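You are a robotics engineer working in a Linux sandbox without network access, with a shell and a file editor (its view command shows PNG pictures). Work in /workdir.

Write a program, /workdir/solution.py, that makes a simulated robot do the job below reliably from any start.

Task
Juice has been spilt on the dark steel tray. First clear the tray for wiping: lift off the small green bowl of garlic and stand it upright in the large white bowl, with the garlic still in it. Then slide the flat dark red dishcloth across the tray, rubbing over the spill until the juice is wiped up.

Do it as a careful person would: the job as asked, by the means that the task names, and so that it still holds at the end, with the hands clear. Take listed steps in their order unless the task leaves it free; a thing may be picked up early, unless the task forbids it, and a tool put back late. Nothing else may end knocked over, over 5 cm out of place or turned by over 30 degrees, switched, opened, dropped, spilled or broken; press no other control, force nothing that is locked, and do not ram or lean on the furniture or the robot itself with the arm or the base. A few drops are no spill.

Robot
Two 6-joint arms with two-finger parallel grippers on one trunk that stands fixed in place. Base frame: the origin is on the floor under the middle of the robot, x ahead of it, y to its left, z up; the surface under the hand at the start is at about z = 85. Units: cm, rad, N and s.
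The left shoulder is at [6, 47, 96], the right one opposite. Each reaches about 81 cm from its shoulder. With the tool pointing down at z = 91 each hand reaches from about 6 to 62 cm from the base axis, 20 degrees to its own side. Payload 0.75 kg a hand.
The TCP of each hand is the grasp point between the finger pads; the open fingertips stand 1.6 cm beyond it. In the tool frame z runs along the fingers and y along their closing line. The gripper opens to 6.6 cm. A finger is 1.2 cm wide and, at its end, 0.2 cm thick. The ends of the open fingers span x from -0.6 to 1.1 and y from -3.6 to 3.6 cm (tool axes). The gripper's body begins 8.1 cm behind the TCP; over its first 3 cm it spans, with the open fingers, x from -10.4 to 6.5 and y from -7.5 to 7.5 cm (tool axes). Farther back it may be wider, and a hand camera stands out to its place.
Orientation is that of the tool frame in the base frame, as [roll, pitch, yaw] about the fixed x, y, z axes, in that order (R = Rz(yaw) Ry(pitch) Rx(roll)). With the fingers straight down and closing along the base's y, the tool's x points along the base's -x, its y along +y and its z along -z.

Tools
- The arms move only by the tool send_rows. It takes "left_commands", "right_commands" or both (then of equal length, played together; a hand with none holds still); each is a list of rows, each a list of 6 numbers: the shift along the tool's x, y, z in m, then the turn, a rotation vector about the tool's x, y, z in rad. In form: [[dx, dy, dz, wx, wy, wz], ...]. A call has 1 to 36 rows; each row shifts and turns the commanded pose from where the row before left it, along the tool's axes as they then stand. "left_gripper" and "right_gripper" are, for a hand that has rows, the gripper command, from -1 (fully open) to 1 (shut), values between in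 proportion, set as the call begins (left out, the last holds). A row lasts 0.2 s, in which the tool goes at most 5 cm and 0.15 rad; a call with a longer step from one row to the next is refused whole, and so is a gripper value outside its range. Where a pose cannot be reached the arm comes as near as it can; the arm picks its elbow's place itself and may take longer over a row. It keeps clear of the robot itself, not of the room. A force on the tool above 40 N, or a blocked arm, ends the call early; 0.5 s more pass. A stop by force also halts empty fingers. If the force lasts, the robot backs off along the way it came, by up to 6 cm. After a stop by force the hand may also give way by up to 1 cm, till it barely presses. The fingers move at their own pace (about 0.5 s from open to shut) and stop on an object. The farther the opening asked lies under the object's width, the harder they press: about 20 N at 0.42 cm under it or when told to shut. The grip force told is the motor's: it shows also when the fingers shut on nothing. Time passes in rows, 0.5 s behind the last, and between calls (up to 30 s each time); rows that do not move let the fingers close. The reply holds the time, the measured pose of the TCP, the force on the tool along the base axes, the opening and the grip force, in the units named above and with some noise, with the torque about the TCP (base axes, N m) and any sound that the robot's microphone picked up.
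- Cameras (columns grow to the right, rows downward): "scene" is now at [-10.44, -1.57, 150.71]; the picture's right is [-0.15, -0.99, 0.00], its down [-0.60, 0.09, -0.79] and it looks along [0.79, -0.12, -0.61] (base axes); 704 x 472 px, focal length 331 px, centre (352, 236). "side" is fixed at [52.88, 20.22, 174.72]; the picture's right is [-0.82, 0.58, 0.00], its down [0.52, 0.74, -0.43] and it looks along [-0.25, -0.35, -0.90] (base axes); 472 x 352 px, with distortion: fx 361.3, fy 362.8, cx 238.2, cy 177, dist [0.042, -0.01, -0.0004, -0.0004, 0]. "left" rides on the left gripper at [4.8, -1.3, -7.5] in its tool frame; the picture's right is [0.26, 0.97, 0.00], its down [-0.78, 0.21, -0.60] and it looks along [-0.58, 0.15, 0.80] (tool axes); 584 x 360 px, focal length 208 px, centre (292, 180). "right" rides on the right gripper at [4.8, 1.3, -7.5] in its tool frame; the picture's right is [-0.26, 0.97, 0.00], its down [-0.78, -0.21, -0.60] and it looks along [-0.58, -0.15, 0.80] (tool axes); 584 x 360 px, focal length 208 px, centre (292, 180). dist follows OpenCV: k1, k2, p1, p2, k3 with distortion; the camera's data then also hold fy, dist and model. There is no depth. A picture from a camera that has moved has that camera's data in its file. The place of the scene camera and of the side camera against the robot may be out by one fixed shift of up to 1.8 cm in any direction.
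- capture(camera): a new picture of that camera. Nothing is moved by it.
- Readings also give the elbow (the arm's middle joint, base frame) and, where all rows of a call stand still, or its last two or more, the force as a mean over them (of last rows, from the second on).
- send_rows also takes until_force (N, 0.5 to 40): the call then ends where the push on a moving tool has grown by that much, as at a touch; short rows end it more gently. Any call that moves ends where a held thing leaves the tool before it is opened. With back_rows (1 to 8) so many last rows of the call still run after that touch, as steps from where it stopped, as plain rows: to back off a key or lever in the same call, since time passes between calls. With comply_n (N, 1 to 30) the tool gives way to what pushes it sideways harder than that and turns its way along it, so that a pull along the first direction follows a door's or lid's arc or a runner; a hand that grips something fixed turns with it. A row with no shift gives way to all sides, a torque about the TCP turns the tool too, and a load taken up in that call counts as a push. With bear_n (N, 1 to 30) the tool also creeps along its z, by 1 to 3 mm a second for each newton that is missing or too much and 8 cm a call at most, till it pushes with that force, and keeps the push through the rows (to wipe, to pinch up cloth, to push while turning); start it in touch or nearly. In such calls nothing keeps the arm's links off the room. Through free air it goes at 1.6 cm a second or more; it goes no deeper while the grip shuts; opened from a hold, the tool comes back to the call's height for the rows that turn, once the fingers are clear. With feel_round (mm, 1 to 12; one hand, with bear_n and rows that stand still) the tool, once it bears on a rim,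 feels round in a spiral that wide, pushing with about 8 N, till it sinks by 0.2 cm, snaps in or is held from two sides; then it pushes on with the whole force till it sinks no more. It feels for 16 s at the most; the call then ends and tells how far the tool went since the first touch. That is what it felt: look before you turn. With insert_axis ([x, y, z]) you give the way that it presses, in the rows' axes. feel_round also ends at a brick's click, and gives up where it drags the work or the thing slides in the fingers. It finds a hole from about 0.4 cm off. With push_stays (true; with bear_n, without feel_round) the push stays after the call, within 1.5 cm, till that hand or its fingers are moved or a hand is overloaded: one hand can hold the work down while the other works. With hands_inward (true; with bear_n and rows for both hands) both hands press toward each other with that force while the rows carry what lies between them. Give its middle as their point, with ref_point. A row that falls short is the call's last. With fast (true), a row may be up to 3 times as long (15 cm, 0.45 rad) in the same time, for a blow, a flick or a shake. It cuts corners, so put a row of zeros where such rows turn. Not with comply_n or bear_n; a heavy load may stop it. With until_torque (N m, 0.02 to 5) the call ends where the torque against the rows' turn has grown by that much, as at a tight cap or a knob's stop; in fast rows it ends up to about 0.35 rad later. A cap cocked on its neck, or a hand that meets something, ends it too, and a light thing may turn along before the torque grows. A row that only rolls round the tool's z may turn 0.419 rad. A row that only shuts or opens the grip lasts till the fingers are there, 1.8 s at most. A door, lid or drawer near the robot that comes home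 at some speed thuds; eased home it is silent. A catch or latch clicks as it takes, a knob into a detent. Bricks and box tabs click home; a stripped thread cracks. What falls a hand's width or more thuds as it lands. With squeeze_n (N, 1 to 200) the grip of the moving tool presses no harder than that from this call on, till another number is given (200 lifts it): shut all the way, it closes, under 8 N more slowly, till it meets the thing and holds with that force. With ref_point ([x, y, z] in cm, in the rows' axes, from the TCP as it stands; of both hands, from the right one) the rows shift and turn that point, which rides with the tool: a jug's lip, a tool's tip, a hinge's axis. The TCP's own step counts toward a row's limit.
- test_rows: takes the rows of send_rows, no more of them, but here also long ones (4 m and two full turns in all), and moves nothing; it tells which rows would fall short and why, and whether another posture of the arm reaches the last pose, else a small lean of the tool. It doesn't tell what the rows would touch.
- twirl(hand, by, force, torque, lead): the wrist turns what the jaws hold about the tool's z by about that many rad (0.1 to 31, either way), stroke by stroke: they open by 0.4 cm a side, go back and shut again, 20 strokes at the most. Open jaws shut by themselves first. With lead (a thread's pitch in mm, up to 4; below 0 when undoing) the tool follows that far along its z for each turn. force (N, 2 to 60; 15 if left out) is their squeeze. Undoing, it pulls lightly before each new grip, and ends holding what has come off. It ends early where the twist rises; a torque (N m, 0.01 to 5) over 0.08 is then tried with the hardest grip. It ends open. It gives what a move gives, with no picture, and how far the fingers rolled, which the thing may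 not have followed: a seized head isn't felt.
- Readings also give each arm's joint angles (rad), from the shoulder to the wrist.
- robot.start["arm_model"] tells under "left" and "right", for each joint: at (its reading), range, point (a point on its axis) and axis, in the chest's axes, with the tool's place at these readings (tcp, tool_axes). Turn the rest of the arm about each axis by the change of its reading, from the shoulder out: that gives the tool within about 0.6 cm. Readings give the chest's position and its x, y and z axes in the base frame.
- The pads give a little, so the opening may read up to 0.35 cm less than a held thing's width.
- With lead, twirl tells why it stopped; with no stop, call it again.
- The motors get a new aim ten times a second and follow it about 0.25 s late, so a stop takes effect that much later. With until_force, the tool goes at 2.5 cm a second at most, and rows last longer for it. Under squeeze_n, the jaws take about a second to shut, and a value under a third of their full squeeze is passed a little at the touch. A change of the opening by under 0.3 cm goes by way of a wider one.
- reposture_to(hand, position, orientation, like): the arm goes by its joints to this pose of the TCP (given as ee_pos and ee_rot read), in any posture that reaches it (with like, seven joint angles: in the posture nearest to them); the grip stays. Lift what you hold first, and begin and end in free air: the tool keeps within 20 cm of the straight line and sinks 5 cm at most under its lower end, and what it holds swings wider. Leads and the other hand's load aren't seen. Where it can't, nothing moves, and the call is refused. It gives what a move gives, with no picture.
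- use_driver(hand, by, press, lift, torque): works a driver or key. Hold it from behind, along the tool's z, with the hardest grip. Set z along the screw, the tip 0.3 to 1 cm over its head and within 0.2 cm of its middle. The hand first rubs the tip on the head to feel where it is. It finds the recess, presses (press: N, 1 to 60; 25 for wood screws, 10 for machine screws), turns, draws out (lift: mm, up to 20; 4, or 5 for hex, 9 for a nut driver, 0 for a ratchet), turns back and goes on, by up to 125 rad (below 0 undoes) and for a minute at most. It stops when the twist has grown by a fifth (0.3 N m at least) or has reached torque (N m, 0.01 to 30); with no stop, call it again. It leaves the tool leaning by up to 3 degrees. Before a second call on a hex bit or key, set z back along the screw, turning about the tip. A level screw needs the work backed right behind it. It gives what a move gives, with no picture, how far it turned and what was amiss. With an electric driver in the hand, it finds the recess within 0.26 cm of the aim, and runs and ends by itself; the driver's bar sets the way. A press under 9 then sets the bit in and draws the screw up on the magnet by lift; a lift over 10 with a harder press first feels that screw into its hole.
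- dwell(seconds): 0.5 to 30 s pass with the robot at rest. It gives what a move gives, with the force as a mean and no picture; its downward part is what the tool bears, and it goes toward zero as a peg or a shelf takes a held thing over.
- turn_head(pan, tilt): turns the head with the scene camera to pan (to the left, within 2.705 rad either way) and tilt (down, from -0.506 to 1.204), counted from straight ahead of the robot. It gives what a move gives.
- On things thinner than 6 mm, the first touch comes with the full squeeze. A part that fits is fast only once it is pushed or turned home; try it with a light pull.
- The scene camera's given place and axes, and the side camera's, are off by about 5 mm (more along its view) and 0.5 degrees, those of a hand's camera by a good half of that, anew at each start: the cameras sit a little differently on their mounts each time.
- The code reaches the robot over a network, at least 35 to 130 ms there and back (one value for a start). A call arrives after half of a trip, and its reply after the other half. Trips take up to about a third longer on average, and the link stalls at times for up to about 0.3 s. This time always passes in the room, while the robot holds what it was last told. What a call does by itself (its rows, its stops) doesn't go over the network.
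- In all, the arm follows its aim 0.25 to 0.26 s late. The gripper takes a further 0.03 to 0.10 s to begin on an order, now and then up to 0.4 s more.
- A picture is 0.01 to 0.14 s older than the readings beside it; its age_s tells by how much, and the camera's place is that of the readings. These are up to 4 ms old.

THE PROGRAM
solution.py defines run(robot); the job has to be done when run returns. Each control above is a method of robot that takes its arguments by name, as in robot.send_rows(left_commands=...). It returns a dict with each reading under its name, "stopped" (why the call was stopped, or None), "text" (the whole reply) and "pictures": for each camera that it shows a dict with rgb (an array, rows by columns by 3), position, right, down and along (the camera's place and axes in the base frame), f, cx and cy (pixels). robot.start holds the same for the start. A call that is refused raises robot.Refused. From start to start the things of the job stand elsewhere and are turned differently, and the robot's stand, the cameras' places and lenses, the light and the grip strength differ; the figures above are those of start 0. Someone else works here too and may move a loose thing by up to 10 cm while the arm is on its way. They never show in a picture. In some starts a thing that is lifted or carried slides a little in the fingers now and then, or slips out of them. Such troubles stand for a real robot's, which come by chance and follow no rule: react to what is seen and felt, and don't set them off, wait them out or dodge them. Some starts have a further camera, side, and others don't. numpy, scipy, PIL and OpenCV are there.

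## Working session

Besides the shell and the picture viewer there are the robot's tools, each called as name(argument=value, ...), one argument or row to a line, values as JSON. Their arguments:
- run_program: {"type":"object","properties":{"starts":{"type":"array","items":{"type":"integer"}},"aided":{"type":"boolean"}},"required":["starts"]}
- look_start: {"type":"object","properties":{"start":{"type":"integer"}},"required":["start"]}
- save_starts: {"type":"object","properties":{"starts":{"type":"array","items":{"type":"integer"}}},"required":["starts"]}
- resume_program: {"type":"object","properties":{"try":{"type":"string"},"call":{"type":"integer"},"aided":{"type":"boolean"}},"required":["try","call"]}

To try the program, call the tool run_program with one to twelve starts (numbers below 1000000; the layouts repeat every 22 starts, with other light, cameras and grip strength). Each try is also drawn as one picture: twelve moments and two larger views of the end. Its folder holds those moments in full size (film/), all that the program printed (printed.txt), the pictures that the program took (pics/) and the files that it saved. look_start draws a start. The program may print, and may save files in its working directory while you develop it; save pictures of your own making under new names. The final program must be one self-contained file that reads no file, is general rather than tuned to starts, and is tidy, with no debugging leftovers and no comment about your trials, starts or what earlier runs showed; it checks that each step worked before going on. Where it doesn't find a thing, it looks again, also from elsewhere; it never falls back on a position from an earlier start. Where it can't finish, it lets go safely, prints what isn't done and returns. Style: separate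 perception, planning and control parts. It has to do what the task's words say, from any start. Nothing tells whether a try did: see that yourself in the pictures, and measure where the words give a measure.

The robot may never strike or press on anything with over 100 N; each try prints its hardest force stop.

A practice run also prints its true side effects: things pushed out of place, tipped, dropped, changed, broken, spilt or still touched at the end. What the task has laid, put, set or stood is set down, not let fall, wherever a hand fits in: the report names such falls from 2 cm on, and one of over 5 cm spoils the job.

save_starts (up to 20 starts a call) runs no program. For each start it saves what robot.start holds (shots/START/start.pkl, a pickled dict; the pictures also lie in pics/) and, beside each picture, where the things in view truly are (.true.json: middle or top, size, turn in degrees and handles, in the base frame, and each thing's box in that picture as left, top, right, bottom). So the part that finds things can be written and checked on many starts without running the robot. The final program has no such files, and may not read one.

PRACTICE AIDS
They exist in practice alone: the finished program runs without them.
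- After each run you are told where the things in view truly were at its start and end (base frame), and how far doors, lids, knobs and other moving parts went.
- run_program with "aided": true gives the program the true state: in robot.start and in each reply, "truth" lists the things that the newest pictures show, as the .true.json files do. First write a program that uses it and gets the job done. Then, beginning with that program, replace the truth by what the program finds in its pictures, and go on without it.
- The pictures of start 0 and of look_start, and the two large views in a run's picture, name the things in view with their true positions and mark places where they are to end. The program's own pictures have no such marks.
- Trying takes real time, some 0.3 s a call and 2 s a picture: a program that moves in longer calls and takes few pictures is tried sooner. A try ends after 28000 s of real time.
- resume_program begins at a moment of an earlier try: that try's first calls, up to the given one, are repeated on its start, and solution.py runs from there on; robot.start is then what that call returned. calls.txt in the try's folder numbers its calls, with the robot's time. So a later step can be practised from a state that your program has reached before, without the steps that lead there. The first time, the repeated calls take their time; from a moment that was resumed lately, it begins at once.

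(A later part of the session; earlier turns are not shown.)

```bash
cd /workdir && sed -n 780,1114p solution.py
```

```text
    def __init__(self, robot):
        self.robot = robot
        self.shift = np.zeros(3)
        self.gaze = None
        self.view = None            # the newest one

    def look(self, gaze=GAZES[0]):
        if gaze != self.gaze:
            self.robot.turn_head(pan=gaze[0], tilt=gaze[1])
            self.gaze = gaze
        self.view = View(self.robot.capture(camera="scene")["pictures"]["scene"], self.shift)
        return self.view

    def search(self, name, finder):
        """Find a thing in the newest view, or else in new ones with the head turned elsewhere."""
        found = finder(self.view)
        for gaze in self.GAZES:
            if found is None:
                found = finder(self.look(gaze))
        if found is None:
            raise Setback(f"{name} is not to be seen")
        return found

    def align(self, true, guess):
        """Look, and shift the camera to see the green bowl where a hand camera does; returns the shift."""
        guess = Rim(at_height(guess.centre, true.centre[2]), true.normal)
        seen = fit_green_rim(self.look(), guess, 0.01, 0.03)
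        if seen is None or gap_2d(seen.centre, true.centre) > 5.0:
            return np.zeros(3)
        shift = at_height(true.centre - seen.centre, 0.0)
        self.shift = self.shift + shift
        self.view.origin = self.view.origin + shift
        return shift

    def survey_tray(self):
        tray = self.search("the tray", find_tray)
        cloth = self.search("the dishcloth", find_cloth)
        return tray, cloth, find_juice(self.view, tray)


class Carrier:
    """Handles the green bowl with one arm, by a pinch on its rim."""

    def __init__(self, arm, head):
        self.arm, self.head, self.reach = arm, head, arm.reach
        self.as_pinched = None      # the rim in the tool frame when the fingers shut
        self.held = None            # the same as last seen; None while the fingers are open

    @property
    def carried(self):
        return self.arm.pose.to_base(self.held)

    def holding(self, place, foot_z):
        return holding_pose(self.reach, self.held, place, foot_z)

    def sight(self, rim, leeway):
        """The resting bowl's rim as the hand camera sees it, and the view of it."""
        view = self.arm.look()
        seen = fit_resting_rim(view, rim, 1.5, 0.1)
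        if seen is None or gap_2d(seen.centre, rim.centre) > leeway:
            raise Setback("the green bowl is no longer where it was")
        if self.arm.twist is None and rim.tilt < 0.01 and seen.tilt < 0.2:
            self.arm.learn_vertical(seen.normal)
            return self.sight(rim, leeway)
        if seen.tilt < 0.12:
            seen.normal = UP
        return seen, view

    def hover(self, pinch, rim):
        """Hold the hand over the bowl and look at it from there."""
        way = [self.reach.leaned(pinch.pose(rim).backed(back)) for back in (19.0, 11.0)]
        self.arm.move(*way, opening=pinch.opening(rim), pace=3.0)
        return self.sight(rim, 5.0)

    def grip(self, rim, white):
        """Close in on the best side of the rim by sight, and shut the fingers on it."""
        pinch, strain = best_pinch(self.reach, rim, white)
        if strain >= IMPOSSIBLE_STRAIN:
            raise Setback("no side of the green bowl can be gripped")
        if angle_between(pinch.pose(rim).axes[:, 1], self.arm.aim.axes[:, 1]) > 0.25:
            rim, _ = self.hover(pinch, rim)
        for back in (4.0, 0.0):
            self.arm.steer(pinch.pose(rim).backed(back), opening=pinch.opening(rim), pace=1.2)
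            rim, _ = self.sight(rim, 1.5)
        miss = (pinch.pose(rim).position - self.arm.pose.position) @ self.arm.pose.axes
        if np.abs(miss).max() > 2.0:
            raise Setback("the fingers are kept from the rim")
        if np.abs(miss).max() > 0.6:
            self.arm.steer(pinch.pose(rim), pace=0.6)
        self.arm.set_fingers(opening_for_wall(1.2, pinch.skew(rim)[1]))
        self.held = self.as_pinched = pinch.held_rim(rim)
        self.arm.shut_gently()
        if not self.arm.holds:
            raise Setback("the fingers shut beside the rim")

    def check_hold(self, firm=False):
        """See how the bowl now sits in the fingers."""
        seen = fit_green_rim(self.arm.look(), self.carried, 1.5, 0.25)
        if seen is None or not self.arm.holds:
            raise Setback("the green bowl has left the fingers")
        self.held = self.arm.pose.to_tool(seen)
        if firm and not is_well_held(self.held, self.as_pinched):
            raise Setback("the green bowl has slid in the fingers")

    def lift(self, white):
        """Lift the bowl free and hold it level from the shoulder's side; returns the way back."""
        self.arm.move(freeing_pose(self.reach, self.arm.aim, self.carried, white), pace=1.0)
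        self.check_hold(firm=True)
        freed = self.arm.aim
        cramped = gap_2d(self.carried.centre, white.centre) < NEAR_WHITE
        foot_z = WHITE_RIM_Z + 1.5 if cramped else max(TRAY_RIM_Z + 1.5, self.carried.foot[2])
        level = self.holding(level_carry_place(self.reach, self.carried.foot, foot_z), foot_z)
        way = turning_way(self.reach, self.held, self.arm.pose, level)
        self.arm.steer(*way, pace=1.5)
        self.check_hold(firm=not cramped)
        return [*way[::-1], freed] if cramped else [self.arm.aim]

    def sight_white_bowl(self, white):
        """Where the white bowl stands now, measured from the held one in the same picture."""
        shift = self.head.align(self.carried, self.carried)
        white = (find_white_bowl(self.head.view)
                 or find_white_bowl(self.head.view, area_around(white.centre + shift, 4.0), 0.2)
                 or self.head.search("the white bowl", find_white_bowl))
        return white

    def carry_over(self, white):
        """Bring the bowl over the white one; returns the place to lower it to."""
        foot_z = WHITE_RIM_Z + 1.5 + RISING_LAG
        white = self.sight_white_bowl(white)
        way = [self.holding(place_beside(self.reach, white, self.carried.foot, foot_z), foot_z)]
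        for _ in range(4):
            self.arm.move(*way, self.holding(place_inside(self.reach, white), foot_z - 0.5))
            self.check_hold()
            white = self.sight_white_bowl(white)
            place, way = place_inside(self.reach, white), []
            if gap_2d(self.carried.foot, place) < 2.8:
                return place
        raise Setback("the green bowl does not come over the white one")

    def stand_in(self, white):
        """Lift the bowl into the white one; if that fails on the way, take it back."""
        way_back = self.lift(white)
        try:
            place = self.carry_over(white)
        except Setback:
            if self.arm.holds:
                rise = max(0.0, self.arm.aim.position[2] - way_back[0].position[2])
                self.arm.move(way_back[0].shifted(rise * UP), *way_back)
            raise
        self.arm.move(self.holding(place, WHITE_FLOOR_Z + 4.5), pace=1.8)
        self.check_hold()
        self.stand_at(place, WHITE_FLOOR_Z)

    def stand_on_tray(self, place, white):
        self.lift(white)
        self.arm.steer(self.holding(place, self.carried.foot[2]), pace=1.5)
        self.check_hold()
        self.arm.move(self.holding(place, TRAY_FLOOR_Z + 1.8), pace=0.9)
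        self.stand_at(place, TRAY_FLOOR_Z)

    def stand_at(self, place, floor_z):
        self.arm.steer(self.holding(place, floor_z + 1.8), pace=0.6)
        self.check_hold()
        self.let_go(floor_z)

    def let_go(self, floor_z=TRAY_FLOOR_Z):
        """Lower the bowl until it stands, if it is still held, and only then open the fingers."""
        if self.held is None:
            return
        for _ in range(4):
            height = self.carried.foot[2] - floor_z
            if self.arm.holds and height > 1.0:
                self.arm.feel_down(height + 1.4)
        self.arm.set_fingers(opening_for_wall(1.1, min(self.carried.tilt, 0.6)))
        self.held = None


class Wiper:
    """Slides the cloth about the tray under the open fingertips of one hand."""

    def __init__(self, arm, head):
        self.arm, self.head = arm, head
        self.pressing = False

    def hover(self, middle, lean, height, leeway):
        """Hold the hand over the cloth; returns its middle as the hand camera sees it."""
        press = pressing_pose(self.arm.reach, middle, lean)
        self.arm.move(press.backed(height + 3.0), press.backed(height), opening=5.0, pace=3.5)
        seen = find_cloth(self.arm.look(), area_around(middle, 22.0))
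        if seen is None or gap_2d(seen.centre, middle) > leeway:
            raise Setback("the dishcloth is no longer where it was")
        return seen.centre

    def press(self, cloth, lean):
        """Come down by sight on the cloth's middle."""
        middle = self.hover(cloth.centre, lean, 11.0, 6.0)
        again = find_cloth(self.head.look())
        if again is not None and gap_2d(again.centre, cloth.centre) > 2.0:
            raise Setback("the dishcloth has been moved")
        middle = self.hover(middle, lean, 5.0, 2.0)
        self.arm.steer(pressing_pose(self.arm.reach, middle, lean).backed(1.5), pace=1.0)
        self.pressing = True
        self.arm.send([STILL] * 10, bear_n=PRESS_N)

    def check_cloth(self):
        pose = self.arm.pose
        if not shows_cloth_at(self.arm.look(), pose.position + 2.0 * pose.axes[:, 0]):
            raise Setback("the dishcloth is not under the fingertips")

    def slide(self, cloth, places, last_turn):
        """Lead the cloth through the places, turning it on the last stretch; see that it comes along."""
        farthest = max([cloth.centre, *places], key=self.arm.reach.distance)
        self.press(cloth, self.arm.reach.lean_for(at_height(farthest, CLOTH_TOP_Z + 8.0), np.radians(15.0)))
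        self.check_cloth()
        poses = [self.arm.aim.shifted(at_height(place - cloth.centre, 0.0)) for place in places]
        poses[-1] = poses[-1].turned(last_turn * UP)
        for leg in (poses[:1], poses[1:]):
            self.arm.move(*leg, pace=1.5, bear_n=PRESS_N)
            self.check_cloth()

    def lift_off(self):
        """Take the fingertips off the cloth; pressing has left the aim deeper than it was sent."""
        if self.pressing:
            self.pressing = False
            self.arm.move(self.arm.aim.backed(9.0), pace=1.5)
            self.arm.aim = Pose(self.arm.pose.position + 0.8 * UP, self.arm.aim.axes)


class Job:
    """The two steps. Each looks from parked hands, and acts unless it finds its work done."""

    def __init__(self, robot):
        self.head = Head(robot)
        self.left, self.right = (Carrier(Arm(robot, side), self.head) for side in ("left", "right"))
        self.wiper = Wiper(self.left.arm, self.head)
        self.has_garlic = True
        self.stray_cloves = 0
        self.rounds = 0
        self.cloth_home = None
        self.wet = None             # all places where juice has been seen

    def clear_hands(self):
        """Set down and let go whatever is held, and park both hands."""
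        self.wiper.lift_off()
        for carrier in (self.left, self.right):
            carrier.let_go()
            carrier.arm.park()

    def withdraw(self):
        try:
            self.clear_hands()
        except Setback as setback:
            print(f"The hands are not parked: {setback}.")

    def repeat(self, step, attempts):
        trouble = "the attempts ran out"
        for _ in range(attempts):
            try:
                self.clear_hands()
                self.head.look()
                if step():
                    return
            except Setback as setback:
                trouble = setback
                print(f"Looking afresh: {setback}.")
        raise Setback(trouble)

    def bowl_step(self):
        white = self.head.search("the white bowl", find_white_bowl)
        green = self.head.search("the green bowl", lambda view: find_green_bowl(view, white))
        carrier, pinch, place = self.choose_carrier(green, white)
        seen, close_view = carrier.hover(pinch, green)
        self.has_garlic = shows_garlic(close_view, seen)
        if is_inside(green, white) and min(seen.tilt, green.tilt) < LEANING:
            self.stray_cloves = count_stray_cloves(self.head.view, white)
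            return True
        shift = self.head.align(seen, green)
        white = find_white_bowl(self.head.view) or Rim(white.centre + shift, UP)
        carrier.grip(seen, white)
        if place is None:
            carrier.stand_in(white)
        else:
            carrier.stand_on_tray(place + shift[:2], white)
        return False

    def choose_carrier(self, green, white):
        """The right arm, or else the left one with a place on the tray to hand the bowl on at."""
        if is_inside(green, white):
            return self.right, Pinch(self.right.reach, heading=0.0, raised=0.0, play=1.5), None
        right_pinch, right_strain = best_pinch(self.right.reach, green, white)
        left_pinch, left_strain = best_pinch(self.left.reach, green, white)
        if right_strain > EASY_STRAIN and left_strain < right_strain - 0.15:
            place = relay_place((self.left.reach, self.right.reach), *self.head.survey_tray())
            if place is not None:
                _, strain = best_pinch(self.right.reach, Rim(at_height(place, GREEN_RIM_Z), UP), white)
                if strain < right_strain - 0.12:
                    return self.left, left_pinch, place
        return self.right, right_pinch, None

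    def wipe_step(self):
        tray, cloth, juice = self.head.survey_tray()
        if self.wet is None:
            self.wet = self.head.search("the juice", lambda view: find_juice(view, tray))
            self.cloth_home = cloth
        elif juice is not None:
            self.wet = np.concatenate([self.wet, juice])
        elif self.rounds >= LEAST_ROUNDS:
            return True
        room = cloth_room(tray, cloth)
        strokes = rubbing_strokes(self.wiper.arm.reach, room, self.wet)
        rest = cloth_rest(room, self.cloth_home.centre, self.wet)
        self.wiper.slide(cloth, [*strokes, rest], squaring_turn(cloth, self.cloth_home))
        self.rounds += 1
        return False


def run(robot):
    job = Job(robot)
    undone = ["the green bowl does not stand in the white one", "the juice is not wiped up"]
    try:
        for step, attempts in ((job.bowl_step, BOWL_ATTEMPTS), (job.wipe_step, WIPE_ATTEMPTS)):
            job.repeat(step, attempts)
            undone.pop(0)
    except Setback as setback:
        print(f"Giving up: {setback}.")
        job.withdraw()
    if not job.has_garlic:
        undone.append("the garlic is not to be seen in the green bowl")
    if job.stray_cloves:
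        undone.append(f"garlic has fallen out of the green bowl (cloves seen: {job.stray_cloves})")
    if undone:
        print(f"Not done: {'; '.join(undone)}.")
    else:
        print("The green bowl stands in the white one and the tray is wiped.")
```

```bash
cd /workdir && for s in 1029 1034 1035; do echo == $s; cat runs/038_start$s/printed.txt; done; sed -n 12,32p runs/038_start1034/calls.txt | cut -c1-260; ls runs/038_start1034; python3 - <<'E'
import cv2,numpy as np,glob
ims=[]
for r,ns in (("1029",(25,67)),("1035",(24,67))):
    row=[]
    for n in ns:
        f=glob.glob(f"runs/038_start{r}/pics/{n:03d}_right.png")[0]
        im=cv2.imread(f); cv2.putText(im,f"{r} {n}",(5,20),0,0.7,(0,255,255),2); row.append(im)
    ims.append(np.hstack(row))
cv2.imwrite("viz/a.png",np.vstack(ims))
E
```

```text
== 1029
Looking afresh: the green bowl has left the fingers.
The green bowl stands in the white one and the tray is wiped.
== 1034
Looking afresh: the green bowl has left the fingers.
Looking afresh: the green bowl has left the fingers.
The green bowl stands in the white one and the tray is wiped.
== 1035
Looking afresh: the green bowl has left the fingers.
The green bowl stands in the white one and the tray is wiped.
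12 17.4 s capture
13 18.6 s send_rows
14 20.2 s send_rows
15 21.0 s send_rows
16 21.7 s send_rows
17 23.0 s send_rows
18 24.2 s send_rows
19 25.0 s send_rows
20 26.8 s send_rows
21 26.8 s capture
22 30.6 s send_rows
23 32.7 s send_rows
24 34.7 s send_rows
25 37.3 s send_rows
26 41.1 s send_rows
27 41.1 s capture
28 45.5 s send_rows
29 45.6 s capture
30 45.7 s capture
31 48.1 s send_rows
32 48.1 s capture
calls.txt
film
film.png
pics
printed.txt
solution.py
```

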